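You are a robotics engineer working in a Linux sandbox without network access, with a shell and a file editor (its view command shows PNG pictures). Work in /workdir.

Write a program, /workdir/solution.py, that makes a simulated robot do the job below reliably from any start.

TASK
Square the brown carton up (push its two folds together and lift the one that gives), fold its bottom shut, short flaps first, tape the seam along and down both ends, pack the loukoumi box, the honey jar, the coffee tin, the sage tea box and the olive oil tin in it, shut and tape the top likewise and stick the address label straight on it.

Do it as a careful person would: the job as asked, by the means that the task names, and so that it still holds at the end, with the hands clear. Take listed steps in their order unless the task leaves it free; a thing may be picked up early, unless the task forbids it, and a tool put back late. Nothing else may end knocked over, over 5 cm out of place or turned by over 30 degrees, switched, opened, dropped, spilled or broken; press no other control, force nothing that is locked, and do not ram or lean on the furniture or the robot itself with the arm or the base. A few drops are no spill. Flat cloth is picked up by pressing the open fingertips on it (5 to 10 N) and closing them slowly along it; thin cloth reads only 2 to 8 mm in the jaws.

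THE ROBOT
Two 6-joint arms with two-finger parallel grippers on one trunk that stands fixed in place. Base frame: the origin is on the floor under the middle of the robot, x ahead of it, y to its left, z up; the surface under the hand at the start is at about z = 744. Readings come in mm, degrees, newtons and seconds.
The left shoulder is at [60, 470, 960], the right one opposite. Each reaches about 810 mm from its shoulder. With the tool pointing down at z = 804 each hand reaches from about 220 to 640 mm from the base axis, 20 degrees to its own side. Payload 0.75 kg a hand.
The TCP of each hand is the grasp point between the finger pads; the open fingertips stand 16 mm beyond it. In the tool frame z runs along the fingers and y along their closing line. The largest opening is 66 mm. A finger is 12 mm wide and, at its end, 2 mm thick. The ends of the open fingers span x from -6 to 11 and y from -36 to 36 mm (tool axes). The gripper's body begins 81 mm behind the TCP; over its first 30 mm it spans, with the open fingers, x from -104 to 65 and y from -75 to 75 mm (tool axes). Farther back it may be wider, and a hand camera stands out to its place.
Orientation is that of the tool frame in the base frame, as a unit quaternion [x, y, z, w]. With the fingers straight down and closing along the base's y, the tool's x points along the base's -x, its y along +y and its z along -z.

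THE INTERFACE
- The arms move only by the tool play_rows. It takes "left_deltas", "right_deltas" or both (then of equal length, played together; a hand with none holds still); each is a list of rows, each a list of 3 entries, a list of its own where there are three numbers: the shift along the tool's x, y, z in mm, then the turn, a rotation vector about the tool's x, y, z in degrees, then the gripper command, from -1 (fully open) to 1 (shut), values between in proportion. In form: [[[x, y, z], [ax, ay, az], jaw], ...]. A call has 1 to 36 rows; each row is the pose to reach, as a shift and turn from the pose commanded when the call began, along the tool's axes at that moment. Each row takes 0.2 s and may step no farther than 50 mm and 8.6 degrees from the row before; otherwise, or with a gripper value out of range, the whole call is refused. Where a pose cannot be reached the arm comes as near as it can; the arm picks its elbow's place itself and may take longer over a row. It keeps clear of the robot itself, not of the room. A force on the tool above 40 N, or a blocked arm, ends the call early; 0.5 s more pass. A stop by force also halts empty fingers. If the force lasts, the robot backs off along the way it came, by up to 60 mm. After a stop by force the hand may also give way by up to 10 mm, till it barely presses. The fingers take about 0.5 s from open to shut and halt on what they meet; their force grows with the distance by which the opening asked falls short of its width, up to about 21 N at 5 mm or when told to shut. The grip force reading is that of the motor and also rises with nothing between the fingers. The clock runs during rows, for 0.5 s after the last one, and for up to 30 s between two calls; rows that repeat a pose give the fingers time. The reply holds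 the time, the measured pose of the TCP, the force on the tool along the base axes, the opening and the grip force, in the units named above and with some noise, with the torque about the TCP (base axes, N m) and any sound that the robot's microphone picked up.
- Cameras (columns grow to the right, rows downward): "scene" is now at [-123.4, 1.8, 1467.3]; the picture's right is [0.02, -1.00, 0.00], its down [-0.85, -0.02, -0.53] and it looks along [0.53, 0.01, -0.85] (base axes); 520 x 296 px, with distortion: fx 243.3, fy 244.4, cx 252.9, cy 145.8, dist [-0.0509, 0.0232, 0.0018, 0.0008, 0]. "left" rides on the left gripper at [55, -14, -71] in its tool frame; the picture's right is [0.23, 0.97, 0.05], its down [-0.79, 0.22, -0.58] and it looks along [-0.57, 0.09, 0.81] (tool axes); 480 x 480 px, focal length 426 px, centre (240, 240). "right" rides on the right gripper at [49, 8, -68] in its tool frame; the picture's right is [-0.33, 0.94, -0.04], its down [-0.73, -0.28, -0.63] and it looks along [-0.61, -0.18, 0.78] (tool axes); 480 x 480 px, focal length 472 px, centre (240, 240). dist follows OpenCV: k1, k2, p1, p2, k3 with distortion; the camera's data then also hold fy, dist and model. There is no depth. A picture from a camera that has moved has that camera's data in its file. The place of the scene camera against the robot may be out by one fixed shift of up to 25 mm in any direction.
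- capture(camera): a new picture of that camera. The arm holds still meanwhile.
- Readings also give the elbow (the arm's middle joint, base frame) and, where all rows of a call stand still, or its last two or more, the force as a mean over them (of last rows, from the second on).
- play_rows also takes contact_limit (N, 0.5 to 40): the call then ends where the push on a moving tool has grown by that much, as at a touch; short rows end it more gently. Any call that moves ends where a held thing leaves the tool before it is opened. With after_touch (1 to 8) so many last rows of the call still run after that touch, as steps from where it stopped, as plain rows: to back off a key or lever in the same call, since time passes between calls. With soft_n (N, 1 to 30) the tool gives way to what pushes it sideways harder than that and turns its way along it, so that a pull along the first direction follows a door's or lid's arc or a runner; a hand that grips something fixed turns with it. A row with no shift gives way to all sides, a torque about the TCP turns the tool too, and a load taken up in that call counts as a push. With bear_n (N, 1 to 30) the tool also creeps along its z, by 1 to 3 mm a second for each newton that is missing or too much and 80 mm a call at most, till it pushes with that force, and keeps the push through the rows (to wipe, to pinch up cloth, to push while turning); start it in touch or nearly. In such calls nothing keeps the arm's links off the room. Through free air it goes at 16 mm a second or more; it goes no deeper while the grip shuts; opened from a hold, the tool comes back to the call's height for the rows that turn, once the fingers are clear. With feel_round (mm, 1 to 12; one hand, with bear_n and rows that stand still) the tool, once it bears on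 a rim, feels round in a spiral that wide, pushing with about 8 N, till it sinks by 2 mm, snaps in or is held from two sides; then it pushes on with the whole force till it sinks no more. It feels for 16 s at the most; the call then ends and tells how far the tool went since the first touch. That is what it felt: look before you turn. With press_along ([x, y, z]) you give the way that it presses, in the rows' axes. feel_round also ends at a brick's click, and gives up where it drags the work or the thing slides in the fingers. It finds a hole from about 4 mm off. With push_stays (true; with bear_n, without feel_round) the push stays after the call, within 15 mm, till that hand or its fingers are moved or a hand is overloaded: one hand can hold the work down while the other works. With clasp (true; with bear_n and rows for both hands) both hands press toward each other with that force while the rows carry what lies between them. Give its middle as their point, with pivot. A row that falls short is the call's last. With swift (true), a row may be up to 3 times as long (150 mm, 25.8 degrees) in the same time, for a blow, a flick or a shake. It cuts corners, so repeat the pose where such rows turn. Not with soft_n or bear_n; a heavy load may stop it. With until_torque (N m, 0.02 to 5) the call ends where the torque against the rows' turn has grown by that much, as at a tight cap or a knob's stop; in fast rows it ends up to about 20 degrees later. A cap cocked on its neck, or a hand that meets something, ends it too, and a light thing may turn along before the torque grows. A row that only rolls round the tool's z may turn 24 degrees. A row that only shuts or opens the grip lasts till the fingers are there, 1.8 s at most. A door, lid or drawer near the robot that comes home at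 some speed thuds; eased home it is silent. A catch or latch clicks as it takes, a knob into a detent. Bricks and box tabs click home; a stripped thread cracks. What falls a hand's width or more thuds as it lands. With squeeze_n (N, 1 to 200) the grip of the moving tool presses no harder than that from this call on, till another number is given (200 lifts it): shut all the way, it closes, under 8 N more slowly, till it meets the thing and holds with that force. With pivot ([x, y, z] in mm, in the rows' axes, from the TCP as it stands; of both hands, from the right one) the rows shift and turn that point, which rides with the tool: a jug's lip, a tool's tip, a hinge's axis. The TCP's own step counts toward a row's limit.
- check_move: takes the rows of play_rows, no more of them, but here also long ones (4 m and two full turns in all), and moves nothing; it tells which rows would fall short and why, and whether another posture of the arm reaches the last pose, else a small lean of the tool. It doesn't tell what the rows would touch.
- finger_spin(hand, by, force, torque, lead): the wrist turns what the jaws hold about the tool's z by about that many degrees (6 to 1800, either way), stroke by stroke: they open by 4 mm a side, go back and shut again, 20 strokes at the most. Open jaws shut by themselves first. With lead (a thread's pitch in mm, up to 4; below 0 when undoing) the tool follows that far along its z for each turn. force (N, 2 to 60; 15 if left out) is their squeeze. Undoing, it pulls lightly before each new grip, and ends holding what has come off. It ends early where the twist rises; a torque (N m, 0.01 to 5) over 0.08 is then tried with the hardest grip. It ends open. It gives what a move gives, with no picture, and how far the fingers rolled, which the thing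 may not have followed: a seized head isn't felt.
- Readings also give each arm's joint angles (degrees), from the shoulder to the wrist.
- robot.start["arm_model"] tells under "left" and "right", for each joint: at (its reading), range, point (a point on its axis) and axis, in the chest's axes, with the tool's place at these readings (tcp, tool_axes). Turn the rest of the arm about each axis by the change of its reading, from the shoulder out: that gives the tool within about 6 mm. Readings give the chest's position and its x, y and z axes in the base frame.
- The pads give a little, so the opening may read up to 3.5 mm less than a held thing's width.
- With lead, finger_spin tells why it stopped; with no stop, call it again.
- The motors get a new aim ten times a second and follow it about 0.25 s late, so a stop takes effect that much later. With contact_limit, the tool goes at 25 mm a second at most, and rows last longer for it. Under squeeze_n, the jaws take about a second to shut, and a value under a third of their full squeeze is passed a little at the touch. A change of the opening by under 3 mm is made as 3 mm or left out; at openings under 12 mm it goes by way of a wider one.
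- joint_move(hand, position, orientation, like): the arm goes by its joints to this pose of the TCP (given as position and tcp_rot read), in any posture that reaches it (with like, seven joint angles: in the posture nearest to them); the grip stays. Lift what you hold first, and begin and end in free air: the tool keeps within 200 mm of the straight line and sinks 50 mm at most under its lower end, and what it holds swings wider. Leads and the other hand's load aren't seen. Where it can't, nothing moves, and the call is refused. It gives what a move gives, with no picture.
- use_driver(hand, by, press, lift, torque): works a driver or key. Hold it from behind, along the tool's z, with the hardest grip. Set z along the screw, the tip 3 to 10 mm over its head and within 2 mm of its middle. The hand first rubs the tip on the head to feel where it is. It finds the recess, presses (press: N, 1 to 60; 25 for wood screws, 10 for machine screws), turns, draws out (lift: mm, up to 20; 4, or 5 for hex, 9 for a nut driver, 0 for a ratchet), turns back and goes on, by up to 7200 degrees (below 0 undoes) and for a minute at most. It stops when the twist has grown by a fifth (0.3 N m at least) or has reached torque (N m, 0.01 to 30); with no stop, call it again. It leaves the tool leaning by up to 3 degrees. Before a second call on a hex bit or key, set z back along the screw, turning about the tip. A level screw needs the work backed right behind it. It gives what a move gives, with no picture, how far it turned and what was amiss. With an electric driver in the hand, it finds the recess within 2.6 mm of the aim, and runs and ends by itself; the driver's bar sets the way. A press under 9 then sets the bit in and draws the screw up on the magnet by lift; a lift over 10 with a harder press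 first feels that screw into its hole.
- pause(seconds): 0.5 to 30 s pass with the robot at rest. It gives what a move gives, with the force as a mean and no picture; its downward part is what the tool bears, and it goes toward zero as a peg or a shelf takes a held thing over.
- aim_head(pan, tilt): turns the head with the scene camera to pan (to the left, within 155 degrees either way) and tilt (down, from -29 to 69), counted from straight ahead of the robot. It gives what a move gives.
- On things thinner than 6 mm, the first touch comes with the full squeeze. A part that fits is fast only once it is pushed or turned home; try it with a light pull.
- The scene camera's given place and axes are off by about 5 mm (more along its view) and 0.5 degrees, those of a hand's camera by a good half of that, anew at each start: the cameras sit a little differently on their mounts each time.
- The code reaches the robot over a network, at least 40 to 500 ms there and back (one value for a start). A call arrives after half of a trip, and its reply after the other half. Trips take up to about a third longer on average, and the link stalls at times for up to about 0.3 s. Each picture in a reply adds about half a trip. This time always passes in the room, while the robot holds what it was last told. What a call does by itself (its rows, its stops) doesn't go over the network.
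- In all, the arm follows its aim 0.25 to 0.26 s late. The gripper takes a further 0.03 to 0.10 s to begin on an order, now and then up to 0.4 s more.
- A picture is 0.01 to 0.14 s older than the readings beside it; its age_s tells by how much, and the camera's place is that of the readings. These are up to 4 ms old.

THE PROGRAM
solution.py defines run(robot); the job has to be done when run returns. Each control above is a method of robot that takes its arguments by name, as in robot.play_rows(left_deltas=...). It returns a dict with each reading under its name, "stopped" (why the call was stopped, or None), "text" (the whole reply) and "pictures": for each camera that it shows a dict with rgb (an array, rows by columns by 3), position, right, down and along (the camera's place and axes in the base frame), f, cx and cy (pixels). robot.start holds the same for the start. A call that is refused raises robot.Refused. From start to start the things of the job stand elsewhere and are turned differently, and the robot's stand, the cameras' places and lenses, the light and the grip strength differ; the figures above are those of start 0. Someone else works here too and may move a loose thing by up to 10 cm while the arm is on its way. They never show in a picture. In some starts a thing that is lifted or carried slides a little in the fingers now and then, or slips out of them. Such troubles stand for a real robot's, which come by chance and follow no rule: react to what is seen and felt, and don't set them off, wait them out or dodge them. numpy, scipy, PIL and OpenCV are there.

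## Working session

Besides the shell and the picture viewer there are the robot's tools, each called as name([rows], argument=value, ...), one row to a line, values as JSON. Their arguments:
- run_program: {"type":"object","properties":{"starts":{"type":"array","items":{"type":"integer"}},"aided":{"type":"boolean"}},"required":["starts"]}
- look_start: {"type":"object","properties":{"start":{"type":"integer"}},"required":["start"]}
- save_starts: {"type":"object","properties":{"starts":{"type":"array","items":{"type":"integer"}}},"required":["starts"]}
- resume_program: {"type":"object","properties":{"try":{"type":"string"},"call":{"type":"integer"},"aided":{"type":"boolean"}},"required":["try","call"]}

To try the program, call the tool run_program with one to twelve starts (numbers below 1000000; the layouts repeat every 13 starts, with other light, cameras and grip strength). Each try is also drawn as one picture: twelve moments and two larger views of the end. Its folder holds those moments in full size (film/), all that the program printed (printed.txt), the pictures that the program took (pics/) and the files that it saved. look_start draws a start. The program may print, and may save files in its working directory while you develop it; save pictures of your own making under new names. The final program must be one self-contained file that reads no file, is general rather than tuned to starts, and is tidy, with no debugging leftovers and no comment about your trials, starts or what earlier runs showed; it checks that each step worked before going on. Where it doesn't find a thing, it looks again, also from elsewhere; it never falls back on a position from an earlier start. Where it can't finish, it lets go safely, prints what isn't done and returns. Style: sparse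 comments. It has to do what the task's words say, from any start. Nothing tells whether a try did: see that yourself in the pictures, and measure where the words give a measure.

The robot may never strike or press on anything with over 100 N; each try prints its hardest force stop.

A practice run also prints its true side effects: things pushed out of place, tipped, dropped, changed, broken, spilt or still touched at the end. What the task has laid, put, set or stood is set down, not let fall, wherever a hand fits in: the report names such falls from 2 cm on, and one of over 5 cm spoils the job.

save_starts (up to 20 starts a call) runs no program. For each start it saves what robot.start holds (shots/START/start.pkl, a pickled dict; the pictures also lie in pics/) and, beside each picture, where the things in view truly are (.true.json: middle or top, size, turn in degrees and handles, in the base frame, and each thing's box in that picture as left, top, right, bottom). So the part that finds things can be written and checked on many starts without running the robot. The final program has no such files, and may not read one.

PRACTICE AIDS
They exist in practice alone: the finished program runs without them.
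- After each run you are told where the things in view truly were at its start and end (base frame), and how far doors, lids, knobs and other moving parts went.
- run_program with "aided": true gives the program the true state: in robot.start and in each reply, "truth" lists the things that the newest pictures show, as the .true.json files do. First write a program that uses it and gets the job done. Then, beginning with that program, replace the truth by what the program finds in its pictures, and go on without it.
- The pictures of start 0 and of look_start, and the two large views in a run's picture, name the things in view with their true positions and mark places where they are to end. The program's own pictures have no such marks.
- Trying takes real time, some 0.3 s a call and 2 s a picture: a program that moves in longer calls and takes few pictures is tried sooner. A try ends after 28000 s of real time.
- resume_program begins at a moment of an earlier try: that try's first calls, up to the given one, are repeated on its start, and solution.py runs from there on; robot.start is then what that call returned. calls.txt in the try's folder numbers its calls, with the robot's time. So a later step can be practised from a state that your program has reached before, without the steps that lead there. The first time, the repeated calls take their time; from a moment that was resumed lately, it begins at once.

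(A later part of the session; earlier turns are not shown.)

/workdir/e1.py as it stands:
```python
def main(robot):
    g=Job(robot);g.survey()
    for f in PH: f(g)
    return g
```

View /workdir/runs/119_start160/film.png

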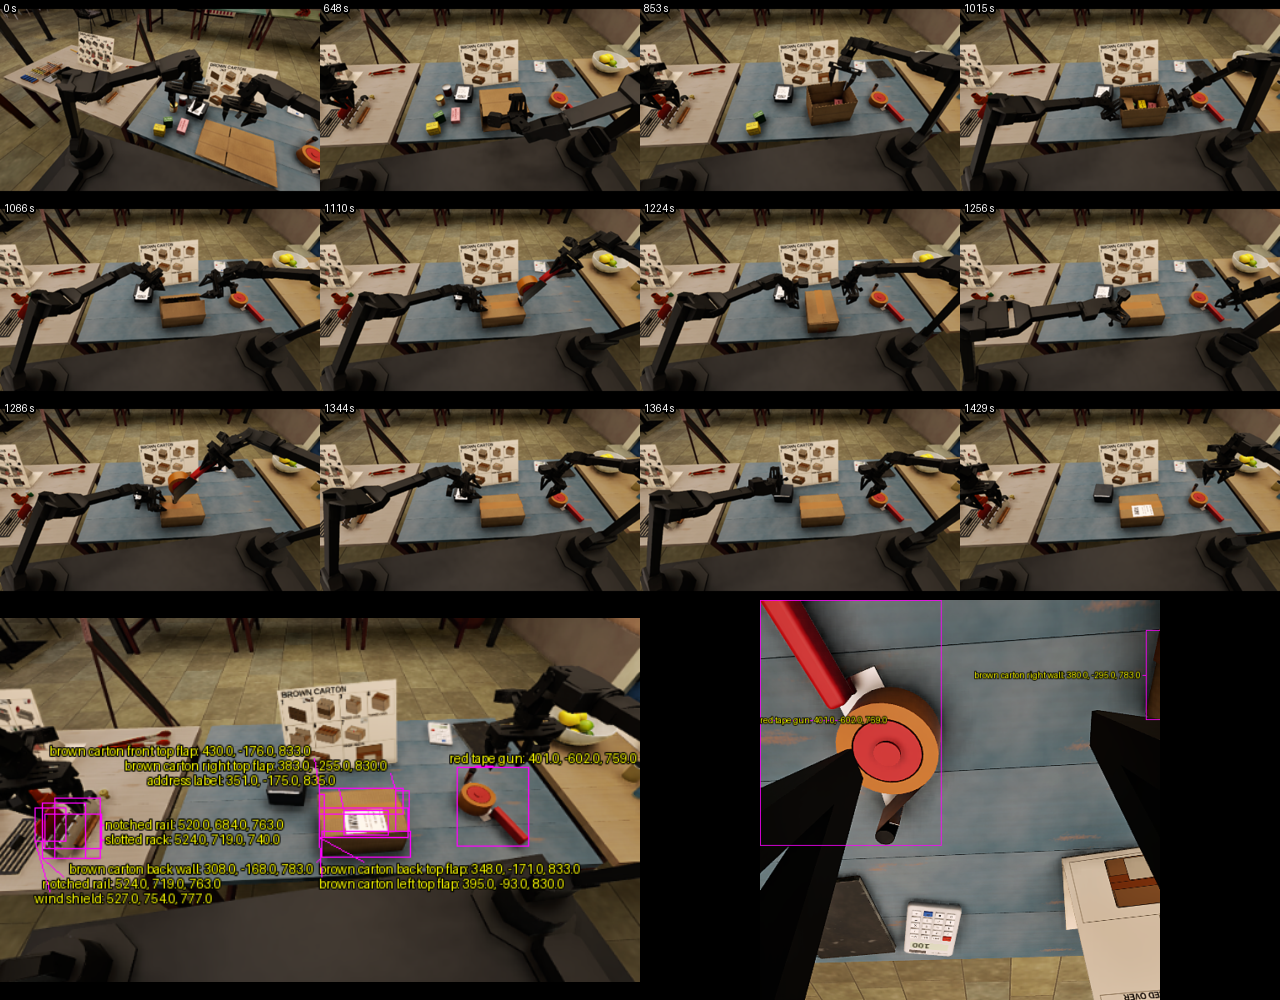

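```bash
cd /workdir && ./mk e1.py && rm -rf runs/118_*
```

```text
(no output)
```

run_program(starts=[161,163,164,165,166,167,169,64], aided=true)

```text
start 161: the program ran to its end; ended at 1503 s after 636 calls; force stops 0; side effects: none; picture: runs/121_start161/film.png
truly, at the start (base frame, mm): brown carton middle [494.0, -183.0, 741.0], turned -95.0 degrees; loukoumi box middle [431.0, 93.0, 755.0], turned 173.0 degrees; brown carton inside top [450.0, -179.0, 823.0], turned -95.0 degrees; honey jar middle [307.0, 100.0, 772.0], turned -133.0 degrees; coffee tin middle [357.0, 285.0, 777.0], turned 4.0 degrees; sage tea box middle [567.0, 227.0, 773.0], turned -168.0 degrees; olive oil tin middle [439.0, 173.0, 777.0], turned -158.0 degrees; address label middle [575.0, 116.0, 815.0], turned -103.0 degrees; label feeder middle [600.0, 110.0, 777.0], turned -103.0 degrees; brown carton left bottom flap middle [411.0, -135.0, 748.0], turned to 0.0 degrees (shut 90.0, open 0.0); brown carton front bottom flap middle [404.0, -175.0, 741.0], turned to 0.0 degrees (shut 90.0, open 0.0); brown carton left wall middle [498.0, -143.0, 748.0], turned to 2.0 degrees (shut 90.0, open 0.0); brown carton back bottom flap middle [388.0, -334.0, 751.0], turned to 0.0 degrees (shut 90.0, open 0.0); brown carton left top flap middle [585.0, -152.0, 748.0], turned to 0.0 degrees (shut 90.0, open 0.0); brown carton back wall middle [479.0, -343.0, 751.0], turned to 178.0 degrees (shut 90.0, open 0.0)
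truly, at the end (base frame, mm): address label middle [377.0, -141.0, 845.0], turned 176.0 degrees; notched rail middle [394.0, 623.0, 773.0], turned -43.0 degrees; notched rail middle [418.0, 649.0, 773.0], turned -43.0 degrees; wind shield middle [443.0, 676.0, 787.0], turned -43.0 degrees; slotted rack middle [418.0, 649.0, 749.0], turned -43.0 degrees; red tape gun middle [550.0, -573.0, 768.0], turned 7.0 degrees; brown carton back top flap middle [374.0, -141.0, 842.0], turned to 90.2 degrees (shut 90.0, open 0.0); brown carton front top flap middle [456.0, -145.0, 842.0], turned to 90.2 degrees (shut 90.0, open 0.0); brown carton back wall middle [334.0, -138.0, 792.0], turned to 90.5 degrees (shut 90.0, open 0.0); battery middle [520.0, 773.0, 764.0], turned -107.0 degrees
truly, parts that move: brown carton left bottom flap turns from 90 (shut) to 0 (open) degrees: 0 at the start, 0 to 116.8 on the way, 89.7 at the end; brown carton front bottom flap turns from 90 (shut) to 0 (open) degrees: 0 at the start, -3.5 to 90.3 on the way, 90 at the end; brown carton left wall turns from 90 (shut) to 0 (open) degrees: 2 at the start, 2 to 99.2 on the way, 89.5 at the end; brown carton back bottom flap turns from 90 (shut) to 0 (open) degrees: 0 at the start, -6 to 90.3 on the way, 90 at the end; brown carton left top flap turns from 90 (shut) to 0 (open) degrees: 0 at the start, 0 to 99.7 on the way, 89.9 at the end; brown carton back wall turns from 90 (shut) to 0 (open) degrees: 178 at the start, 80.8 to 178 on the way, 90.5 at the end; brown carton back top flap turns from 90 (shut) to 0 (open) degrees: 0 at the start, -10 to 90.3 on the way, 90.2 at the end; brown carton front top flap turns from 90 (shut) to 0 (open) degrees: 0 at the start, -0.5 to 90.3 on the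 way, 90.2 at the end

start 163: the program ran to its end; ended at 1594 s after 658 calls; force stops 0; side effects: none; picture: runs/121_start163/film.png
truly, at the start (base frame, mm): loukoumi box middle [457.0, -18.0, 758.0], turned -104.0 degrees; brown carton inside top [324.0, -199.0, 824.0], turned -94.0 degrees; honey jar middle [342.0, 134.0, 773.0], turned -47.0 degrees; coffee tin middle [450.0, 245.0, 779.0], turned -13.0 degrees; sage tea box middle [356.0, 223.0, 776.0], turned 66.0 degrees; olive oil tin middle [518.0, 182.0, 779.0], turned -124.0 degrees; address label middle [563.0, 23.0, 816.0], turned -103.0 degrees; brown carton left wall middle [371.0, -162.0, 749.0], turned to 2.0 degrees (shut 90.0, open 0.0); brown carton left bottom flap middle [284.0, -156.0, 749.0], turned to 0.0 degrees (shut 90.0, open 0.0); brown carton front bottom flap middle [277.0, -195.0, 742.0], turned to 0.0 degrees (shut 90.0, open 0.0); brown carton left top flap middle [459.0, -169.0, 749.0], turned to 0.0 degrees (shut 90.0, open 0.0); brown carton front top flap middle [460.0, -209.0, 742.0], turned to 0.0 degrees (shut 90.0, open 0.0); brown carton back wall middle [356.0, -362.0, 752.0], turned to 178.0 degrees (shut 90.0, open 0.0); label feeder middle [588.0, 18.0, 778.0], turned -103.0 degrees; brown carton back bottom flap middle [265.0, -355.0, 752.0], turned to 0.0 degrees (shut 90.0, open 0.0); brown carton back top flap middle [448.0, -369.0, 752.0], turned to 0.0 degrees (shut 90.0, open 0.0)
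truly, at the end (base frame, mm): address label middle [349.0, -177.0, 845.0], turned 175.0 degrees; red tape gun middle [349.0, -624.0, 769.0], turned 28.0 degrees; brown carton right top flap middle [381.0, -258.0, 840.0], turned to 89.9 degrees (shut 90.0, open 0.0); brown carton back top flap middle [347.0, -175.0, 843.0], turned to 90.2 degrees (shut 90.0, open 0.0); brown carton front top flap middle [429.0, -180.0, 843.0], turned to 90.2 degrees (shut 90.0, open 0.0); notched rail middle [584.0, 620.0, 771.0], turned -13.0 degrees; brown carton back wall middle [306.0, -171.0, 793.0], turned to 90.6 degrees (shut 90.0, open 0.0); notched rail middle [592.0, 652.0, 771.0], turned -13.0 degrees; wind shield middle [599.0, 685.0, 784.0], turned -13.0 degrees; slotted rack middle [592.0, 652.0, 750.0], turned -13.0 degrees; brown carton left top flap middle [395.0, -96.0, 840.0], turned to 89.9 degrees (shut 90.0, open 0.0)
truly, parts that move: brown carton left wall turns from 90 (shut) to 0 (open) degrees: 2 at the start, 2 to 99.3 on the way, 89.4 at the end; brown carton left bottom flap turns from 90 (shut) to 0 (open) degrees: 0 at the start, 0 to 116.5 on the way, 89.7 at the end; brown carton front bottom flap turns from 90 (shut) to 0 (open) degrees: 0 at the start, -4.5 to 90.3 on the way, 90 at the end; brown carton left top flap turns from 90 (shut) to 0 (open) degrees: 0 at the start, 0 to 99.5 on the way, 89.9 at the end; brown carton front top flap turns from 90 (shut) to 0 (open) degrees: 0 at the start, -0.7 to 90.3 on the way, 90.2 at the end; brown carton back wall turns from 90 (shut) to 0 (open) degrees: 178 at the start, 80.7 to 178 on the way, 90.6 at the end; brown carton back bottom flap turns from 90 (shut) to 0 (open) degrees: 0 at the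 start, -11.8 to 90.3 on the way, 90 at the end; brown carton back top flap turns from 90 (shut) to 0 (open) degrees: 0 at the start, -10.7 to 90.3 on the way, 90.2 at the end

start 164: the program ran to its end; ended at 1609 s after 688 calls; force stops 0; side effects: none; picture: runs/121_start164/film.png
truly, at the start (base frame, mm): brown carton middle [445.0, -183.0, 733.0], turned -87.0 degrees; loukoumi box middle [338.0, 90.0, 748.0], turned -1.0 degrees; brown carton inside top [401.0, -185.0, 814.0], turned -87.0 degrees; honey jar middle [553.0, 243.0, 764.0], turned 12.0 degrees; coffee tin middle [425.0, 229.0, 766.0], turned 162.0 degrees; sage tea box middle [333.0, 235.0, 766.0], turned -49.0 degrees; olive oil tin middle [420.0, 41.0, 766.0], turned 59.0 degrees; address label middle [539.0, 100.0, 806.0], turned -82.0 degrees; brown carton left bottom flap middle [356.0, -147.0, 739.0], turned to 0.0 degrees (shut 90.0, open 0.0); brown carton left wall middle [444.0, -143.0, 739.0], turned to 2.0 degrees (shut 90.0, open 0.0); brown carton front bottom flap middle [354.0, -187.0, 733.0], turned to 0.0 degrees (shut 90.0, open 0.0); brown carton left top flap middle [531.0, -139.0, 739.0], turned to 0.0 degrees (shut 90.0, open 0.0); brown carton front top flap middle [537.0, -179.0, 733.0], turned to 0.0 degrees (shut 90.0, open 0.0); brown carton back bottom flap middle [362.0, -347.0, 742.0], turned to 0.0 degrees (shut 90.0, open 0.0); brown carton back wall middle [453.0, -343.0, 742.0], turned to 178.0 degrees (shut 90.0, open 0.0); wind shield middle [540.0, 729.0, 778.0], turned -5.0 degrees
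truly, at the end (base frame, mm): address label middle [356.0, -144.0, 836.0], turned 175.0 degrees; red tape gun middle [343.0, -659.0, 760.0], turned 2.0 degrees; notched rail middle [533.0, 657.0, 764.0], turned -5.0 degrees; brown carton back top flap middle [350.0, -141.0, 834.0], turned to 90.2 degrees (shut 90.0, open 0.0); brown carton front top flap middle [433.0, -146.0, 834.0], turned to 90.2 degrees (shut 90.0, open 0.0); notched rail middle [536.0, 693.0, 764.0], turned -5.0 degrees; wind shield middle [540.0, 729.0, 778.0], turned -5.0 degrees; slotted rack middle [536.0, 693.0, 741.0], turned -5.0 degrees; brown carton back wall middle [310.0, -138.0, 783.0], turned to 90.9 degrees (shut 90.0, open 0.0)
truly, parts that move: brown carton left bottom flap turns from 90 (shut) to 0 (open) degrees: 0 at the start, 0 to 114.6 on the way, 89.8 at the end; brown carton left wall turns from 90 (shut) to 0 (open) degrees: 2 at the start, 2 to 99.5 on the way, 89.1 at the end; brown carton front bottom flap turns from 90 (shut) to 0 (open) degrees: 0 at the start, -4.6 to 90.3 on the way, 90 at the end; brown carton left top flap turns from 90 (shut) to 0 (open) degrees: 0 at the start, 0 to 99 on the way, 90 at the end; brown carton front top flap turns from 90 (shut) to 0 (open) degrees: 0 at the start, -1.2 to 90.3 on the way, 90.2 at the end; brown carton back bottom flap turns from 90 (shut) to 0 (open) degrees: 0 at the start, -11.3 to 90.3 on the way, 90 at the end; brown carton back wall turns from 90 (shut) to 0 (open) degrees: 178 at the start, 80.5 to 178 on the way, 90.9 at the end; brown carton back top flap turns from 90 (shut) to 0 (open) degrees: 0 at the start, -7.3 to 90.3 on the way, 90.2 at the end

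start 165: the program ran to its end; ended at 647 s after 290 calls; force stops 0; side effects: none; picture: runs/121_start165/film.png
truly, at the start (base frame, mm): brown carton middle [413.0, -163.0, 732.0], turned -124.0 degrees; loukoumi box middle [318.0, 124.0, 748.0], turned -92.0 degrees; brown carton inside top [375.0, -139.0, 814.0], turned -124.0 degrees; honey jar middle [311.0, 305.0, 764.0], turned -83.0 degrees; coffee tin middle [536.0, 244.0, 764.0], turned 155.0 degrees; sage tea box middle [414.0, 277.0, 767.0], turned 136.0 degrees; olive oil tin middle [404.0, 88.0, 764.0], turned -55.0 degrees; address label middle [573.0, 97.0, 805.0], turned -100.0 degrees; brown carton left bottom flap middle [362.0, -81.0, 739.0], turned to 0.0 degrees (shut 90.0, open 0.0); brown carton front bottom flap middle [336.0, -113.0, 732.0], turned to 0.0 degrees (shut 90.0, open 0.0); brown carton left wall middle [435.0, -130.0, 739.0], turned to 2.0 degrees (shut 90.0, open 0.0); brown carton back bottom flap middle [248.0, -246.0, 742.0], turned to 0.0 degrees (shut 90.0, open 0.0); brown carton left top flap middle [508.0, -178.0, 739.0], turned to 0.0 degrees (shut 90.0, open 0.0); brown carton front top flap middle [489.0, -214.0, 732.0], turned to 0.0 degrees (shut 90.0, open 0.0); brown carton back wall middle [324.0, -296.0, 742.0], turned to 178.0 degrees (shut 90.0, open 0.0); label feeder middle [599.0, 92.0, 768.0], turned -100.0 degrees
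truly, at the end (base frame, mm): brown carton middle [359.0, -152.0, 732.0], turned 87.0 degrees; loukoumi box middle [318.0, 124.0, 748.0], turned -92.0 degrees; honey jar middle [311.0, 305.0, 764.0], turned -83.0 degrees; coffee tin middle [536.0, 244.0, 764.0], turned 155.0 degrees; sage tea box middle [414.0, 277.0, 767.0], turned 136.0 degrees; olive oil tin middle [404.0, 88.0, 764.0], turned -55.0 degrees; address label middle [573.0, 97.0, 805.0], turned -100.0 degrees; brown carton right wall middle [365.0, -27.0, 814.0], turned to 87.6 degrees (shut 90.0, open 0.0); brown carton left wall middle [352.0, -271.0, 814.0], turned to 87.6 degrees (shut 90.0, open 0.0); brown carton left top flap middle [265.0, -266.0, 814.0], turned to 0.0 degrees (shut 90.0, open 0.0); brown carton right top flap middle [278.0, -23.0, 814.0], turned to 0.0 degrees (shut 90.0, open 0.0); brown carton back wall middle [359.0, -146.0, 896.0], turned to 92.4 degrees (shut 90.0, open 0.0); brown carton back bottom flap middle [409.0, -148.0, 855.0], turned to 90.3 degrees (shut 90.0, open 0.0); brown carton back top flap middle [268.0, -141.0, 896.0], turned to 0.1 degrees (shut 90.0, open 0.0); brown carton front bottom flap middle [409.0, -155.0, 773.0], turned to 90.3 degrees (shut 90.0, open 0.0); label feeder middle [599.0, 92.0, 768.0], turned -100.0 degrees
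truly, parts that move: brown carton left bottom flap turns from 90 (shut) to 0 (open) degrees: 0 at the start, 0 to 111.6 on the way, 90 at the end; brown carton front bottom flap turns from 90 (shut) to 0 (open) degrees: 0 at the start, -4.1 to 90.3 on the way, 90.3 at the end; brown carton left wall turns from 90 (shut) to 0 (open) degrees: 2 at the start, 2 to 105.5 on the way, 87.6 at the end; brown carton back bottom flap turns from 90 (shut) to 0 (open) degrees: 0 at the start, -10.3 to 90.3 on the way, 90.3 at the end; brown carton left top flap turns from 90 (shut) to 0 (open) degrees: 0 at the start, 0 to 0 on the way, 0 at the end; brown carton front top flap turns from 90 (shut) to 0 (open) degrees: 0 at the start, 0 to 5.9 on the way, 0.7 at the end; brown carton back wall turns from 90 (shut) to 0 (open) degrees: 178 at the start, 74.5 to 178 on the way, 92.4 at the end; brown carton back top flap turns from 90 (shut) to 0 (open) degrees: 0 at the start, -1.6 to 0.6 on the way, 0.1 at the end

start 166: the program ran to its end; ended at 1646 s after 727 calls; force stops 2, the hardest at 40 N; side effects: none; picture: runs/121_start166/film.png
truly, at the start (base frame, mm): brown carton middle [498.0, -147.0, 745.0], turned -95.0 degrees; loukoumi box middle [347.0, 160.0, 761.0], turned 122.0 degrees; brown carton inside top [454.0, -144.0, 827.0], turned -95.0 degrees; honey jar middle [489.0, 50.0, 773.0], turned -56.0 degrees; coffee tin middle [473.0, 127.0, 780.0], turned 110.0 degrees; sage tea box middle [418.0, 274.0, 780.0], turned 180.0 degrees; olive oil tin middle [611.0, 225.0, 780.0], turned -10.0 degrees; address label middle [663.0, 129.0, 818.0], turned -106.0 degrees; brown carton left bottom flap middle [415.0, -100.0,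 752.0], turned to 0.0 degrees (shut 90.0, open 0.0); brown carton front bottom flap middle [407.0, -139.0, 745.0], turned to 0.0 degrees (shut 90.0, open 0.0); brown carton left wall middle [502.0, -107.0, 752.0], turned to 2.0 degrees (shut 90.0, open 0.0); brown carton back bottom flap middle [393.0, -299.0, 754.0], turned to 0.0 degrees (shut 90.0, open 0.0); brown carton left top flap middle [589.0, -115.0, 752.0], turned to 0.0 degrees (shut 90.0, open 0.0); brown carton back wall middle [484.0, -307.0, 754.0], turned to 178.0 degrees (shut 90.0, open 0.0); brown carton front top flap middle [589.0, -155.0, 745.0], turned to 0.0 degrees (shut 90.0, open 0.0); brown carton back top flap middle [575.0, -315.0, 754.0], turned to 0.0 degrees (shut 90.0, open 0.0)
truly, at the end (base frame, mm): address label middle [435.0, -118.0, 848.0], turned 176.0 degrees; notched rail middle [383.0, 711.0, 777.0], turned -26.0 degrees; notched rail middle [400.0, 744.0, 777.0], turned -26.0 degrees; red tape gun middle [579.0, -521.0, 772.0], turned -10.0 degrees; slotted rack middle [400.0, 744.0, 753.0], turned -26.0 degrees; wind shield middle [416.0, 777.0, 791.0], turned -26.0 degrees; brown carton back top flap middle [428.0, -123.0, 846.0], turned to 90.2 degrees (shut 90.0, open 0.0); brown carton back wall middle [388.0, -120.0, 795.0], turned to 92.4 degrees (shut 90.0, open 0.0); brown carton front top flap middle [511.0, -122.0, 846.0], turned to 90.2 degrees (shut 90.0, open 0.0)
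truly, parts that move: brown carton left bottom flap turns from 90 (shut) to 0 (open) degrees: 0 at the start, 0 to 117.2 on the way, 89.7 at the end; brown carton front bottom flap turns from 90 (shut) to 0 (open) degrees: 0 at the start, -3.7 to 90.3 on the way, 90 at the end; brown carton left wall turns from 90 (shut) to 0 (open) degrees: 2 at the start, 2 to 98.5 on the way, 87.6 at the end; brown carton back bottom flap turns from 90 (shut) to 0 (open) degrees: 0 at the start, -5.6 to 90.3 on the way, 90 at the end; brown carton left top flap turns from 90 (shut) to 0 (open) degrees: 0 at the start, -0.3 to 99.3 on the way, 90 at the end; brown carton back wall turns from 90 (shut) to 0 (open) degrees: 178 at the start, 81.5 to 178 on the way, 92.4 at the end; brown carton front top flap turns from 90 (shut) to 0 (open) degrees: 0 at the start, -1.5 to 90.3 on the way, 90.2 at the end; brown carton back top flap turns from 90 (shut) to 0 (open) degrees: 0 at the start, -7.2 to 90.3 on the way, 90.2 at the end

start 167: the program ran to its end; ended at 1658 s after 677 calls; force stops 0; side effects: none; picture: runs/121_start167/film.png
truly, at the start (base frame, mm): loukoumi box middle [436.0, 376.0, 756.0], turned 146.0 degrees; brown carton inside top [451.0, -60.0, 823.0], turned -96.0 degrees; honey jar middle [338.0, 278.0, 772.0], turned 80.0 degrees; coffee tin middle [572.0, 84.0, 777.0], turned -65.0 degrees; sage tea box middle [361.0, 137.0, 774.0], turned -27.0 degrees; olive oil tin middle [457.0, 148.0, 777.0], turned -100.0 degrees; address label middle [563.0, 202.0, 815.0], turned -79.0 degrees; brown carton left bottom flap middle [412.0, -15.0, 748.0], turned to 0.0 degrees (shut 90.0, open 0.0); brown carton front bottom flap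 middle [404.0, -55.0, 741.0], turned to 0.0 degrees (shut 90.0, open 0.0); label feeder middle [589.0, 207.0, 777.0], turned -79.0 degrees; brown carton back bottom flap middle [387.0, -214.0, 751.0], turned to 0.0 degrees (shut 90.0, open 0.0); brown carton left wall middle [499.0, -25.0, 748.0], turned to 2.0 degrees (shut 90.0, open 0.0); brown carton back wall middle [478.0, -223.0, 751.0], turned to 178.0 degrees (shut 90.0, open 0.0); brown carton left top flap middle [586.0, -34.0, 748.0], turned to 0.0 degrees (shut 90.0, open 0.0); brown carton front top flap middle [586.0, -74.0, 741.0], turned to 0.0 degrees (shut 90.0, open 0.0); brown carton back top flap middle [569.0, -233.0, 751.0], turned to 0.0 degrees (shut 90.0, open 0.0)
truly, at the end (base frame, mm): address label middle [436.0, -97.0, 844.0], turned 178.0 degrees; brown carton right top flap middle [467.0, -179.0, 839.0], turned to 89.9 degrees (shut 90.0, open 0.0); notched rail middle [308.0, 753.0, 775.0], turned 64.0 degrees; notched rail middle [273.0, 770.0, 775.0], turned 64.0 degrees; red tape gun middle [625.0, -470.0, 768.0], turned -9.0 degrees; slotted rack middle [273.0, 770.0, 750.0], turned 64.0 degrees; brown carton back top flap middle [431.0, -100.0, 842.0], turned to 90.2 degrees (shut 90.0, open 0.0)
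truly, parts that move: brown carton left bottom flap turns from 90 (shut) to 0 (open) degrees: 0 at the start, 0 to 122.3 on the way, 89.7 at the end; brown carton front bottom flap turns from 90 (shut) to 0 (open) degrees: 0 at the start, -3.6 to 90.3 on the way, 90 at the end; brown carton back bottom flap turns from 90 (shut) to 0 (open) degrees: 0 at the start, -5.6 to 90.3 on the way, 90 at the end; brown carton left wall turns from 90 (shut) to 0 (open) degrees: 2 at the start, 2 to 98.6 on the way, 87.6 at the end; brown carton back wall turns from 90 (shut) to 0 (open) degrees: 178 at the start, 81.4 to 178 on the way, 92.4 at the end; brown carton left top flap turns from 90 (shut) to 0 (open) degrees: 0 at the start, -0.9 to 99.5 on the way, 89.9 at the end; brown carton front top flap turns from 90 (shut) to 0 (open) degrees: 0 at the start, -1.8 to 90.3 on the way, 90.2 at the end; brown carton back top flap turns from 90 (shut) to 0 (open) degrees: 0 at the start, -2 to 90.3 on the way, 90.2 at the end

start 169: the program ran to its end; ended at 1117 s after 443 calls; force stops 0; side effects: none; picture: runs/121_start169/film.png
truly, at the start (base frame, mm): brown carton middle [462.0, -140.0, 746.0], turned -81.0 degrees; loukoumi box middle [358.0, 102.0, 761.0], turned 27.0 degrees; brown carton inside top [418.0, -147.0, 828.0], turned -81.0 degrees; honey jar middle [561.0, 271.0, 775.0], turned -93.0 degrees; coffee tin middle [426.0, 236.0, 782.0], turned 5.0 degrees; sage tea box middle [335.0, 230.0, 779.0], turned -167.0 degrees; olive oil tin middle [671.0, 144.0, 782.0], turned -80.0 degrees; address label middle [486.0, 102.0, 819.0], turned -76.0 degrees; brown carton left bottom flap middle [370.0, -115.0, 753.0], turned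 to 0.0 degrees (shut 90.0, open 0.0); brown carton front bottom flap middle [372.0, -155.0, 746.0], turned to 0.0 degrees (shut 90.0, open 0.0); brown carton left wall middle [456.0, -101.0, 753.0], turned to 2.0 degrees (shut 90.0, open 0.0); brown carton back bottom flap middle [398.0, -313.0, 756.0], turned to 0.0 degrees (shut 90.0, open 0.0); label feeder middle [511.0, 108.0, 782.0], turned -76.0 degrees; brown carton left top flap middle [542.0, -87.0, 753.0], turned to 0.0 degrees (shut 90.0, open 0.0); brown carton front top flap middle [552.0, -126.0, 746.0], turned to 0.0 degrees (shut 90.0, open 0.0); brown carton back wall middle [488.0, -298.0, 756.0], turned to 178.0 degrees (shut 90.0, open 0.0)
truly, at the end (base frame, mm): loukoumi box middle [358.0, 102.0, 761.0], turned 27.0 degrees; brown carton inside top [439.0, -197.0, 920.0], turned 85.0 degrees; honey jar middle [561.0, 271.0, 775.0], turned -93.0 degrees; coffee tin middle [426.0, 236.0, 782.0], turned 5.0 degrees; sage tea box middle [335.0, 230.0, 779.0], turned -167.0 degrees; olive oil tin middle [671.0, 144.0, 782.0], turned -80.0 degrees; address label middle [486.0, 102.0, 819.0], turned -76.0 degrees; label feeder middle [511.0, 108.0, 782.0], turned -76.0 degrees; red tape gun middle [541.0, -714.0, 794.0], turned 68.0 degrees; brown carton right wall middle [449.0, -76.0, 876.0], turned to 89.7 degrees (shut 90.0, open 0.0); brown carton left top flap middle [429.0, -318.0, 788.0], turned to -0.0 degrees (shut 90.0, open 0.0); brown carton right bottom flap middle [445.0, -116.0, 923.0], turned to 90.0 degrees (shut 90.0, open 0.0); brown carton back bottom flap middle [398.0, -193.0, 926.0], turned to 90.3 degrees (shut 90.0, open 0.0); brown carton front bottom flap middle [480.0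, -201.0, 926.0], turned to 90.3 degrees (shut 90.0, open 0.0); brown carton right top flap middle [449.0, -76.0, 788.0], turned to 0.0 degrees (shut 90.0, open 0.0); brown carton back wall middle [357.0, -190.0, 876.0], turned to 90.3 degrees (shut 90.0, open 0.0)
truly, parts that move: brown carton left bottom flap turns from 90 (shut) to 0 (open) degrees: 0 at the start, 0 to 116.5 on the way, 90 at the end; brown carton front bottom flap turns from 90 (shut) to 0 (open) degrees: 0 at the start, -2.7 to 90.3 on the way, 90.3 at the end; brown carton left wall turns from 90 (shut) to 0 (open) degrees: 2 at the start, 2 to 105.8 on the way, 89.7 at the end; brown carton back bottom flap turns from 90 (shut) to 0 (open) degrees: 0 at the start, -2.7 to 90.3 on the way, 90.3 at the end; brown carton left top flap turns from 90 (shut) to 0 (open) degrees: 0 at the start, 0 to 0 on the way, -0 at the end; brown carton front top flap turns from 90 (shut) to 0 (open) degrees: 0 at the start, 0 to 6.5 on the way, 0.6 at the end; brown carton back wall turns from 90 (shut) to 0 (open) degrees: 178 at the start, 74.2 to 178 on the way, 90.3 at the end; brown carton back top flap turns from 90 (shut) to 0 (open) degrees: 0 at the start, 0 to 0.7 on the way, 0.7 at the end

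start 64: the program ran to its end; ended at 1660 s after 719 calls; force stops 0; side effects: none; picture: runs/121_start64/film.png
truly, at the start (base frame, mm): brown carton middle [449.0, -65.0, 738.0], turned -79.0 degrees; loukoumi box middle [324.0, 170.0, 754.0], turned -137.0 degrees; brown carton inside top [405.0, -74.0, 820.0], turned -79.0 degrees; honey jar middle [502.0, 300.0, 768.0], turned -70.0 degrees; coffee tin middle [301.0, 334.0, 771.0], turned -174.0 degrees; sage tea box middle [430.0, 264.0, 772.0], turned -172.0 degrees; olive oil tin middle [426.0, 141.0, 771.0], turned 178.0 degrees; address label middle [566.0, 154.0, 812.0], turned -87.0 degrees; brown carton left bottom flap middle [355.0, -43.0, 745.0], turned to 0.0 degrees (shut 90.0, open 0.0); brown carton front bottom flap middle [359.0, -83.0, 738.0], turned to 0.0 degrees (shut 90.0, open 0.0); brown carton left wall middle [441.0, -26.0, 745.0], turned to 2.0 degrees (shut 90.0, open 0.0); brown carton back bottom flap middle [391.0, -240.0, 748.0], turned to 0.0 degrees (shut 90.0, open 0.0); brown carton left top flap middle [527.0, -9.0, 745.0], turned to 0.0 degrees (shut 90.0, open 0.0); brown carton back wall middle [480.0, -222.0, 748.0], turned to 178.0 degrees (shut 90.0, open 0.0); brown carton front top flap middle [538.0, -47.0, 738.0], turned to 0.0 degrees (shut 90.0, open 0.0); brown carton back top flap middle [570.0, -204.0, 748.0], turned to 0.0 degrees (shut 90.0, open 0.0)
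truly, at the end (base frame, mm): address label middle [426.0, -95.0, 841.0], turned 176.0 degrees; notched rail middle [351.0, 726.0, 768.0], turned 10.0 degrees; red tape gun middle [579.0, -541.0, 765.0], turned 51.0 degrees; notched rail middle [371.0, 776.0, 768.0], turned 10.0 degrees; wind shield middle [340.0, 793.0, 781.0], turned 10.0 degrees; slotted rack middle [346.0, 760.0, 746.0], turned 10.0 degrees; brown carton back top flap middle [423.0, -97.0, 839.0], turned to 90.3 degrees (shut 90.0, open 0.0)
truly, parts that move: brown carton left bottom flap turns from 90 (shut) to 0 (open) degrees: 0 at the start, 0 to 115.1 on the way, 89.9 at the end; brown carton front bottom flap turns from 90 (shut) to 0 (open) degrees: 0 at the start, -4.1 to 90.3 on the way, 90 at the end; brown carton left wall turns from 90 (shut) to 0 (open) degrees: 2 at the start, 2 to 99.1 on the way, 87.6 at the end; brown carton back bottom flap turns from 90 (shut) to 0 (open) degrees: 0 at the start, -2.8 to 90.3 on the way, 90 at the end; brown carton left top flap turns from 90 (shut) to 0 (open) degrees: 0 at the start, 0 to 100.3 on the way, 90 at the end; brown carton back wall turns from 90 (shut) to 0 (open) degrees: 178 at the start, 80.9 to 178 on the way, 92.4 at the end; brown carton front top flap turns from 90 (shut) to 0 (open) degrees: 0 at the start, -0.3 to 90.3 on the way, 90.2 at the end; brown carton back top flap turns from 90 (shut) to 0 (open) degrees: 0 at the start, -2 to 90.3 on the way, 90.3 at the end
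```

```bash
cd /workdir && ./after 121 | cut -c1-200 | grep -v "dbg label"; ./lg 121:165 | cut -c1-190 | tail -14
```

```text
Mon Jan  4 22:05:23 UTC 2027
121
--- 161 (layout 5)
== 271 seek red tape gun 903s
== 636 end 1918s
--- 163 (layout 7)
344 TROUBLE confirm the coffee tin has moved
== 357 seek coffee tin 1117s
== 658 end 2019s
--- 164 (layout 8)
575 TROUBLE lay_strip a move ended early (stopped in row 11 (right hand): the held thing left the tool)
== 591 seek red tape gun 1716s
597 TROUBLE lay_strip there is no room for the right hand (-0 mm)
== 688 end 1986s
--- 165 (layout 9)
FAIL attempt > best_place > fill > attempt > pack_at > pack > see_thing KeyError: 'honey jar'
--- 166 (layout 10)
363 TROUBLE pack a move ended early (stopped in row 6 (right hand): the force on the tool passed its limit at 40 N (the readings a
== 379 seek honey jar 1113s
435 TROUBLE bring_near a move ended early (stopped in row 7 (left hand): the held thing left the tool)
== 451 seek sage tea box 1268s
== 727 end 2097s
--- 167 (layout 11)
== 677 end 2111s
--- 169 (layout 0)
266 TROUBLE lay_strip a move ended early (stopped in row 35 (right hand): the held thing left the tool)
== 281 seek red tape gun 868s
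302 TROUBLE seek the red tape gun is not to be seen
== 314 seek red tape gun 945s
335 TROUBLE seek the red tape gun is not to be seen
== 348 seek red tape gun 1023s
370 TROUBLE seek the red tape gun is not to be seen
== 384 seek red tape gun 1114s
407 TROUBLE seek the red tape gun is not to be seen
== 420 seek red tape gun 1212s
443 TROUBLE seek the red tape gun is not to be seen
FAIL tape_other_end > attempt > tape > lay_strip > take_gun > see_thing > seek <run_path>.Trouble: the red tape gun is not to be s
--- 64 (layout 12)
78 TROUBLE see_carton the carton is not as expected
425 TROUBLE confirm the sage tea box has moved
== 440 seek sage tea box 1249s
== 719 end 2066s
   in lou(77 22) y73 t0 z8 sag(14 38) y89 t0 z4 oli(-60 39) y-53 t0 z8
   in lou(80 21) y77 t0 z4 sag(11 36) y90 t0 z0 oli(-58 35) y-58 t0 z4
   in lou(79 20) y75 t0 z8 sag(14 38) y89 t0 z5 oli(-55 35) y-58 t0 z8
   in lou(72 19) y72 t0 z5 sag(12 36) y89 t0 z2 oli(-59 35) y-59 t0 z5
   in lou(74 17) y74 t0 z5 sag(13 35) y90 t0 z1 oli(-59 40) y-56 t0 z5
   in lou(74 19) y74 t0 z6 sag(13 37) y-90 t0 z2 oli(-56 38) y-55 t0 z6
 chose r 5 of 24 score -3.2 gap 21.5 tilt 83 toward 86 [-10 27 133 82 85 6]
284 r p [296 -318 901] e [0.2 0.9 1.5] [-0 -0.6 0.3] q [-9 24 149 76 85 -97] F [3 -0 4] w 23.4
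285 pic scene
 dbg still 88 307 0 0 0
286 l p [388 -9 951] e [-3.9 -2.9 -1.1] [0.2 -0.5 -0.7] q [39 37 96 -67 -62 76] F [-6 15 1] w 24.8
286 r p [370 -285 958] e [-0.1 -0.1 -1.2] [0.1 0.1 0.2] q [0 15 133 80 82 18] F [-7 -9 3] w 23.4
287 l p [394 34 887] e [-0.9 -0.6 -1 ] [0 -0.1 -0.2] q [34 43 101 -66 -69 66] F [7 -6 -7] w 24.4
287 r p [366 -324 900] e [-0.6 0.6 1 ] [0 0 0.2] q [-7 27 133 75 85 7] F [5 -0 -8] w 23.4
288 pic scene
289 pic left
290 pic right
 C 290 (359 -146 818) y-93 t0 o92 H[2 1 0 1] 0.74/356 err (-1 2 1) y0.4 o-1 H[nan 1 0 1]
== 290 at_best_spot 1 851s
FAIL attempt > best_place > fill > attempt > pack_at > pack > see_thing KeyError: 'honey jar'
```

```bash
cd /workdir && cat src/turn.py
```

```text
# ---------------------------------------------------------------- moving the carton

FACING = -92.0


class Handling(Squaring):
    clasp = 7

    def stand_up(self, spot):
        """Takes the lying carton by its upper flap and stands it on its foot."""
        c, arm = self.carton, self.right
        start, goal = c.middle, vec(*spot[:2], self.table + c.stand - 1)

        def turn(t):
            return turn_z(t * wrap(FACING - c.yaw)) @ rot(c.R[:, 0], -90 * t)

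        def carried(w, t, high=True):
            at = start + t * (goal - start)
            return Way((vec(*at[:2], self.table + 170) if high else at) + turn(t) @ (w.p - start), turn(t) @ w.R)

        def hold(s, slant, flip, dip=0):
            crease, along, way, out = c.flap(BACK, HEAD, -dip)
            return tip_at(crease + s * along + 45 * way, frame(rot(out, slant) @ -way, y=flip * out))

        options, costs = [], []
        for s, slant, flip, dip in product((0, 25, -25), range(-10, 61, 10), (1, -1), (0, 12, 24)):
            w, first = hold(s, slant, flip), back(hold(s, slant, flip, dip), 0, 15 - 0.9 * dip)
            down, clear = carried(w, 1, False), (55 + 10 * sind(slant)) / cosd(slant)
            options.append([back(first, clear, 85), back(first, clear), back(first, 20), hold(s, slant, flip, dip),
                            *[carried(w, t) for t in np.linspace(dip / 90, 1, 7)], down, back(down, 75)])
            costs.append(0.05 * abs(s) + 0.03 * abs(slant - 25) + 0.1 * dip)
        self.park(self.left, c.boxes())
        ways = self.approach(arm, options, [c.boxes()] * 2 + [[]] * 11, OPEN, costs=np.array(costs), room=8)
        self.check_carton()
        self.move(arm, *ways[:3], step=12)
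        self.jaws(arm, SHUT, 4)
        self.carton, self.guesses = c.moved(goal + Z, turn(1)), [c]
        self.move(arm, *ways[3:-2], step=14, turn=4)
        self.move(arm, ways[-2], step=7)
        self.see_carton(4)

    def let_go_of_flap(self):
        self.jaws(self.right, jaw_for(40))
        self.move(self.right, back(self.right.aim, 75))
        self.see_carton()

    def lay_over(self):
        """Clasps the end walls with the fingertips and lays the carton on its side, its foot toward the robot."""
        c = self.carton
        a, n, turn = c.R[:, 0], c.R[:, 2], rot(c.R[:, 0], -90)
        steps = [(0, 40, 145, 0), (0, 12, 131.5, 0), (0, 0, 131.5, 0), (0, 0, 131.5, 11),
                 *[(t, 0, 172, 11) for t in np.linspace(0, 1, 5)], (1, 0, 83, 11), (1, 0, 84, 0), (1, 40, 110, 0)]

        def way(arm, roll, t, out, height, push):
            inward, M = -c.wall(LEFT if arm is self.left else RIGHT)[2], rot(a, -90 * t)
            R = rot(np.cross(Z, inward), 5) @ M @ leaning(90, heading(inward), roll)
            at = vec(*c.middle[:2], self.table + height) + M @ (-(124 + out) * inward - 48 * n + 18 * Z)
            return Way(at - R @ vec(2, 0, TIP), R, jaw_for(24), push * M @ inward)

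        paths = {arm: self.approach(arm, [[way(arm, roll, *s) for s in steps] for roll in range(0, 360, 15)],
                                    [c.boxes()] + [[]] * (len(steps) - 1), jaw_for(24)) for arm in self.arms}
        self.check_carton()
        self.carton, self.guesses = c.moved(vec(*c.middle[:2], self.table + 84), turn).upended(), [c]
        self.move_both(paths, step=8, turn=5)
        self.see_carton()

    def plan_slide(self, hold, shift, by):
        """Paths on which the open hands clasp the carton by opposite walls or corners and move it."""
        c, plans, merit = self.carton, {}, 0.15 * abs(by) + 3 * len(hold)
        merit -= (len(hold) == 1) * 0.02 * (self.clasp - 7) * abs(shift @ c.wall(hold[0])[1])
        steps = [(0, 35, 65, 0), (0, 25, 0, 0), (0, 0, 0, 0),
                 *[(t, 0, 0, self.clasp) for t in (0, *np.linspace(0, 1, 5), 1)],
                 (1, 0, 0, 0), (1, 25, 0, 0), (1, 35, 65, 0)]
        slants = ((0, 0), (0, 40), (-10, 20), (10, 20), (-22, 0), (22, 0)) if len(hold) == 2 else ((0, 0),)
        leans = [(tilt, roll, *slant) for tilt, roll, slant in product((3, 14, 25, 40, 55, 68), (0, 180), slants)]
        costs = np.array([0.1 * abs(skew) + 0.06 * follow for _, _, skew, follow in leans])
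        stages = [c.moved(c.middle + t * shift, turn_z(t * by)) for t, *_ in steps]
        for arm, walls in zip(self.arms, (hold, [(wall + 2) % 4 for wall in hold])):
            outward = sum(c.wall(wall)[2] for wall in walls)
            edge = sum(c.wall(wall)[0] - c.middle for wall in walls) + BOARD * outward

            def way(tilt, roll, skew, follow, t, out, up, push):
                M, skew = turn_z(t * by), skew + np.clip(by, -follow, follow) * (0.5 - t)
                inward, out = M @ unit(-outward), out + 6 * cosd(tilt) + max(0, 0.6 * (19 - tilt))
                at = c.middle + t * shift + M @ edge + 33 * (len(hold) - 1) * turn_z(-skew) @ inward - out * inward
                return tip_at(at + (up + 22 - 0.3 * tilt) * Z, leaning(tilt, heading(inward) + skew, roll), OPEN,
                              -push * M @ unit(edge))

            boxes = [stage.boxes(*walls, *product(walls, (HEAD, FOOT)), depth=65) for stage in stages]
            plans[arm] = self.choose(arm, [[way(*lean, *s) for s in steps] for lean in leans], boxes, 66, costs,
                                     room=8, mate=False)
            merit += self.rating[0]
        return merit, by, plans

    def slide(self, spot, by):
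        """Moves the carton to the spot and turns it by as much of the angle as the hands can in one go."""
        c, found = self.carton, []
        shift = vec(*(spot - c.middle)[:2], 0)
        holds = [[wall, (wall + 1) % 4][:n] for wall in range(4) for n in (1, 2)]
        for turn, hold in product(np.sign(by) * np.arange(min(abs(by), 90), min(abs(by), 10) - 0.1, -10), holds):
            askew = wrap(heading(sum(c.wall(wall)[2] for wall in hold)) + turn / 2 - 112)
            if abs(askew) + abs(turn) / 2 < 30 + 20 * len(hold):
                with suppress(Trouble):
                    found.append(self.plan_slide(hold, shift, turn))
        expect(found, "there is no way to move the carton")
        _, turn, plans = max(found, key=lambda f: f[0] + 3 * (f[1] == by))
        paths = self.start_both(plans, c.boxes(), OPEN)
        self.check_carton()
        self.carton, self.guesses = c.moved(c.middle + shift, turn_z(turn)), [c]
        self.move_both(paths, step=12)
        now = self.see_carton()
        missing = norm(now.middle - c.middle - shift) + 2 * abs(wrap(now.yaw - c.yaw - turn))
        if missing > 6 + norm(shift) / 2 + abs(turn):
            self.clasp = min(self.clasp + 3, 18)

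    def place(self, spot, slack=12, facing=FACING):
        """Brings the standing carton to the spot, its front wall toward the robot."""
        for _ in range(9 + int(self.leeway)):
            by = wrap(facing - self.carton.yaw - 60) + 60
            if abs(by) < 2 + slack / 6 and norm((spot - self.carton.middle)[:2]) < slack:
                return
            self.slide(spot, by)
        raise Trouble("the carton does not get to its place")
```

```bash
cd /workdir && grep -m1 found runs/121_start165/log.txt; ./lr 121:169 254 270 170 | grep -v chose; ./lr 121:164 572 600 170 | grep -v -e chose -e " p \[" ; sed -n '/def see_carton/,/def see_gun/p' src/sight.py
```

```text
   found 6 off 2 1 3 worst 0 2 4 C (-1 -1 2) y0.0 o0 H[0 0 0 0]
 spy 254 (442 -199 880) y-95 t0 o90 H[90 90 90 90] roller s 105 z -0 o 3 lean 40 F -7 6 14 | -6 4 -4
255 r p [404 -564 1001] e [-1.6 1.9 -0.7] F [1 0 -2] w 22.9
256 r p [404 -576 961] e [-0.9 0.6 -0.1] F [-6 6 -1] w 22.9
257 !! rip
257 r p [405 -570 961] e [-0.6 2.4 -0.3] F [6 -11 -10] w 22.9
258 r p [404 -569 959] e [-1.3 0.4 -0.3] F [5 -12 -8] w 22.9
259 r p [404 -569 949] e [-1.1 0.1 0.4] F [0 -6 0] w 22.9
260 r p [404 -568 940] e [-1.4 0.4 2.4] F [-1 -6 1] w 22.9
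261 r p [404 -568 928] e [-1.9 0.7 1 ] F [-4 -3 2] w 22.9
 dbg 88 130 -7
 spy 262 (442 -197 882) y-95 t1 o90 H[90 90 90 90] roller s 135 z -81 o -2 lean 82 F -6 4 15 | -4 -3 2
263 r p [413 -482 1087] e [-0.5 -0.3 -0 ] F [3 -1 -8] w 22.9
264 !! snap
264 r p [415 -463 1140] e [-0.2 -1.3 -0.2] F [-8 1 -11] w 22.9
265 l p [452 -59 1036] e [-1 -0.9 0.7] F [15 -13 -2] w 65.4
266 !! stopped in row 35 (right hand): the held thing left the tool; the commanded pose is now the measured one 
266 r p [558 -655 986] e [-2.4 0.2 20 ] F [-0 1 -0] w 0.0
266 TROUBLE lay_strip a move ended early (stopped in row 35 (right hand): the held thing left the tool)
== 266 let_go 840s
267 l p [451 -58 1034] e [-1.6 -0.2 -0.4] F [15 -13 -1] w 65.4
268 l p [451 -58 1034] e [-1.7 -0.2 -0.6] F [16 -13 -0] w 65.4
269 r p [557 -654 985] e [-0.3 0.3 -0.5] F [2 -2 3] w 0.0
270 r p [557 -654 985] e [-0.3 0.6 -0.4] F [-1 1 1] w 12.1
575 !! stopped in row 11 (right hand): the held thing left the tool; the commanded pose is now the measured one 
575 TROUBLE lay_strip a move ended early (stopped in row 11 (right hand): the held thing left the tool)
== 575 let_go 1687s
 C 590 (393 -146 782) y-94 t0 o91 H[86 81 87 83] 0.90/741 0.92/720 err (0 -1 0) y0.1 o0 H[-4 -9 -3 nan]
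== 590 lay_strip 1715s
== 591 seek red tape gun 1716s
 T 597 red tape gun 343 -656 759 0.36/103 0.83/416 None
597 TROUBLE lay_strip there is no room for the right hand (-0 mm)
== 597 let_go 1724s
    def see_carton(self, opening=1.5):
        c = self.carton
        flaps = [0.1 if angle > 89.5 or c.opening < 10 else 0.6 + abs(angle) / 12 for angle in c.head]
        model, views = carton_model(c, opening, flaps), without(self.glance(c.middle, 110), self.others())
        best = copy(model)
        fit([best], views, (26, 20, 14, 10, 7, 5, 3))
        if best.match < 0.6:
            span = range(-140, 141, 14)
            best = max(best, find(model, views, span, span, range(-30, 31, 10)), key=lambda m: m.match)
        expect(best.match > 0.45, "the carton is not as expected")
        self.carton, self.sights, self.guesses = best.carton(best.x), views, []
        return self.carton

    def carton_states(self):
        """The states that the carton may be in once it is let go."""
        states = [c for c in (self.carton, *self.guesses) if c]
        for c in states[:1]:
            if not c.lying:
                states += [c.folded(*flaps) for flaps in ((0, 50, 0), (0, 86, 52), (52, 86, 52))]
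            elif c.stand > 100:
                states += [c.but(opening=2.7), c.but(opening=33), c.but({(LEFT, HEAD): 36}, 81)]
        return states

    def find_carton(self):
        """After a mishap: which of the states that the carton may be in it is in, and where."""
        found = []
        at = vec(*self.carton.middle[:2], self.table + 60)
        boxes = [Box((450, -170, self.table), np.eye(3), (440, 500, 540))]
        hands = [self.look(self.face(arm, at + vec(-70, 250 * arm.side, 330), at, boxes)) for arm in self.arms]
        for arm in self.arms:
            self.park(arm, boxes)
        views, span = without([self.look(), *hands], self.others()), range(-140, 141, 14)
        for c in self.carton_states():
            flaps = [0.1 if c.opening < 10 or min(c.head) > 89.5 else 8] * 4
            model = find(carton_model(c, 0.1 + 4 * (c.opening > 10), flaps), views, span, span, range(-40, 41, 10))
            found.append((model.match, model.carton(model.x)))
        match, carton = max(found, key=lambda f: f[0])
        expect(match > 0.45, "the carton is not as expected")
        self.carton, self.guesses = carton, []

    def check_carton(self):
        """Makes sure that nobody has moved the carton, and keeps track of the other things."""
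        c, view = self.carton, self.look()
        model = carton_model(c, 0.5, [0.1 + abs(angle) / 20 for angle in c.head])
        fit([model], without([view], self.others()), (20, 14, 10, 7, 5))
        self.debug("still", 100 * model.match, model.tries, model.x[:3])  # DEV
        expect(model.match > 0.3 and norm(model.x[:3] * [1, 1, 2]) < 10 or model.tries < 40, "the carton has moved")
        views = without([view], carton_parts(c))
        for name in self.things.keys() & self.room.keys():
            old = thing_model(self.things[name])
            fit([old], views, (6, 5))
            if old.match < 0.3 and old.tries > 14:
                new = self.search(name, without(views, self.others(name)))
                if new.match > 0.5 and new.hits > old.hits + 16 and 12 < norm(new.x[:2] - old.mean[:2]) < 130:
                    self.debug("lost", name, 100 * new.match, new.x[:3], self.things[name].p)  # DEV
                    self.moved.add(self.note(new.thing(new.x)).name)

    def contrast(self, patch, around, weights):
        """How much a patch of the carton (in its axes) stood out in the latest pictures."""
        c, found = self.carton, [0]
        for v in self.sights:
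            pixels = [v.project(c.middle + points @ c.R.T) for points in (patch, around)]
            normal = c.R @ (np.sign(patch[0]) * (np.ptp(patch, axis=0) == 0))
            seen = [pick(v.tones @ weights, u)[pick(v.free, u) > 0.99] for u in pixels]
            facing = unit(v.p - c.middle - c.R @ patch[0]) @ normal > 0.25
            if facing and all(len(s) > 0.4 * len(u) for s, u in zip(seen, pixels)):
                found.append(np.median(seen[0]) - np.median(seen[1]))
        return max(found)

    def see_thing(self, name):
        """Where the thing is now; if it has been moved, the hands have a closer look."""
        if name in self.things.keys() - self.moved and self.in_place(name, [self.look()]):
            return self.note(self.things[name])
        self.moved.discard(name)
        return self.seek(name)

    def in_place(self, name, views, slack=8, least=14):
        """False only where the pictures show that it is not."""
        model = thing_model(self.things[name])
        model.spread[:3] = 8
        fit([model], without(views, carton_parts(self.carton)), (12, 8, 5))
        return model.match > 0.35 and norm((model.x - model.mean)[:2]) < slack or model.tries < least

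    def check_thing(self, name):
        if not self.in_place(name, self.glance(self.things[name].p, 30), 10, 24):
            self.moved.add(self.note(self.things[name]).name)
            raise Trouble(f"the {name} has moved")

    def seek(self, name):
        boxes, views = self.carton.boxes() + [Box((500, 0, self.table), np.eye(3), (900, 2000, 160))], []
        self.room.pop(name, None)
        for arm in self.arms:
            self.park(arm, self.carton.boxes(), OPEN)
        views.append(self.look())
        for sight in ([], [(400, 250), (600, 200)], [(400, -100), (600, -100), (450, -550)]):
            for x, y in sight:
                at = vec(x, y, self.table)
                views.append(self.look(self.face(self.left if y > 0 else self.right, at + vec(-90, 0, 380), at, boxes)))
            model = self.search(name, without(views, carton_parts(self.carton) + self.others(name)), True)
            if model.match > 0.25:
                at = model.thing(model.x).p
                arm = self.left if at[1] > 0 else self.right
                for side in (-40, 40):
                    eye = at + 130 * turn_z(heading(shoulder(arm.name) - at) + side)[:, 0] + 240 * Z
                    views.append(self.look(self.face(arm, eye, at, boxes)))
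                self.park(arm, boxes)
                model = self.search(name, without(views, carton_parts(self.carton)), True)
                if model.match > 0.4:
                    return self.note(lid_ahead(model.thing(model.x), views))
        raise Trouble(f"the {name} is not to be seen")

    def confirm(self, arm, thing, slack=12):
        """By how much the thing lies off its noted place, as the hand above it sees it."""
        model = thing_model(thing)
        model.spread[:3] = 6
        views = [self.look(arm), self.look()] if thing.name == GUN else [self.look(arm)]
        fit([model], without(views, carton_parts(self.carton)), (14, 10, 6, 4, 3))
        seen = self.things[thing.name] = model.thing(model.x)
        if model.match < 0.15 and model.tries > 15 or max(norm(seen.p - thing.p), abs(seen.yaw - thing.yaw)) > slack:
            self.moved.add(self.note(seen).name)
            raise Trouble(f"the {thing.name} has moved")
        return seen.p - thing.p

    def see_gun(self):
```

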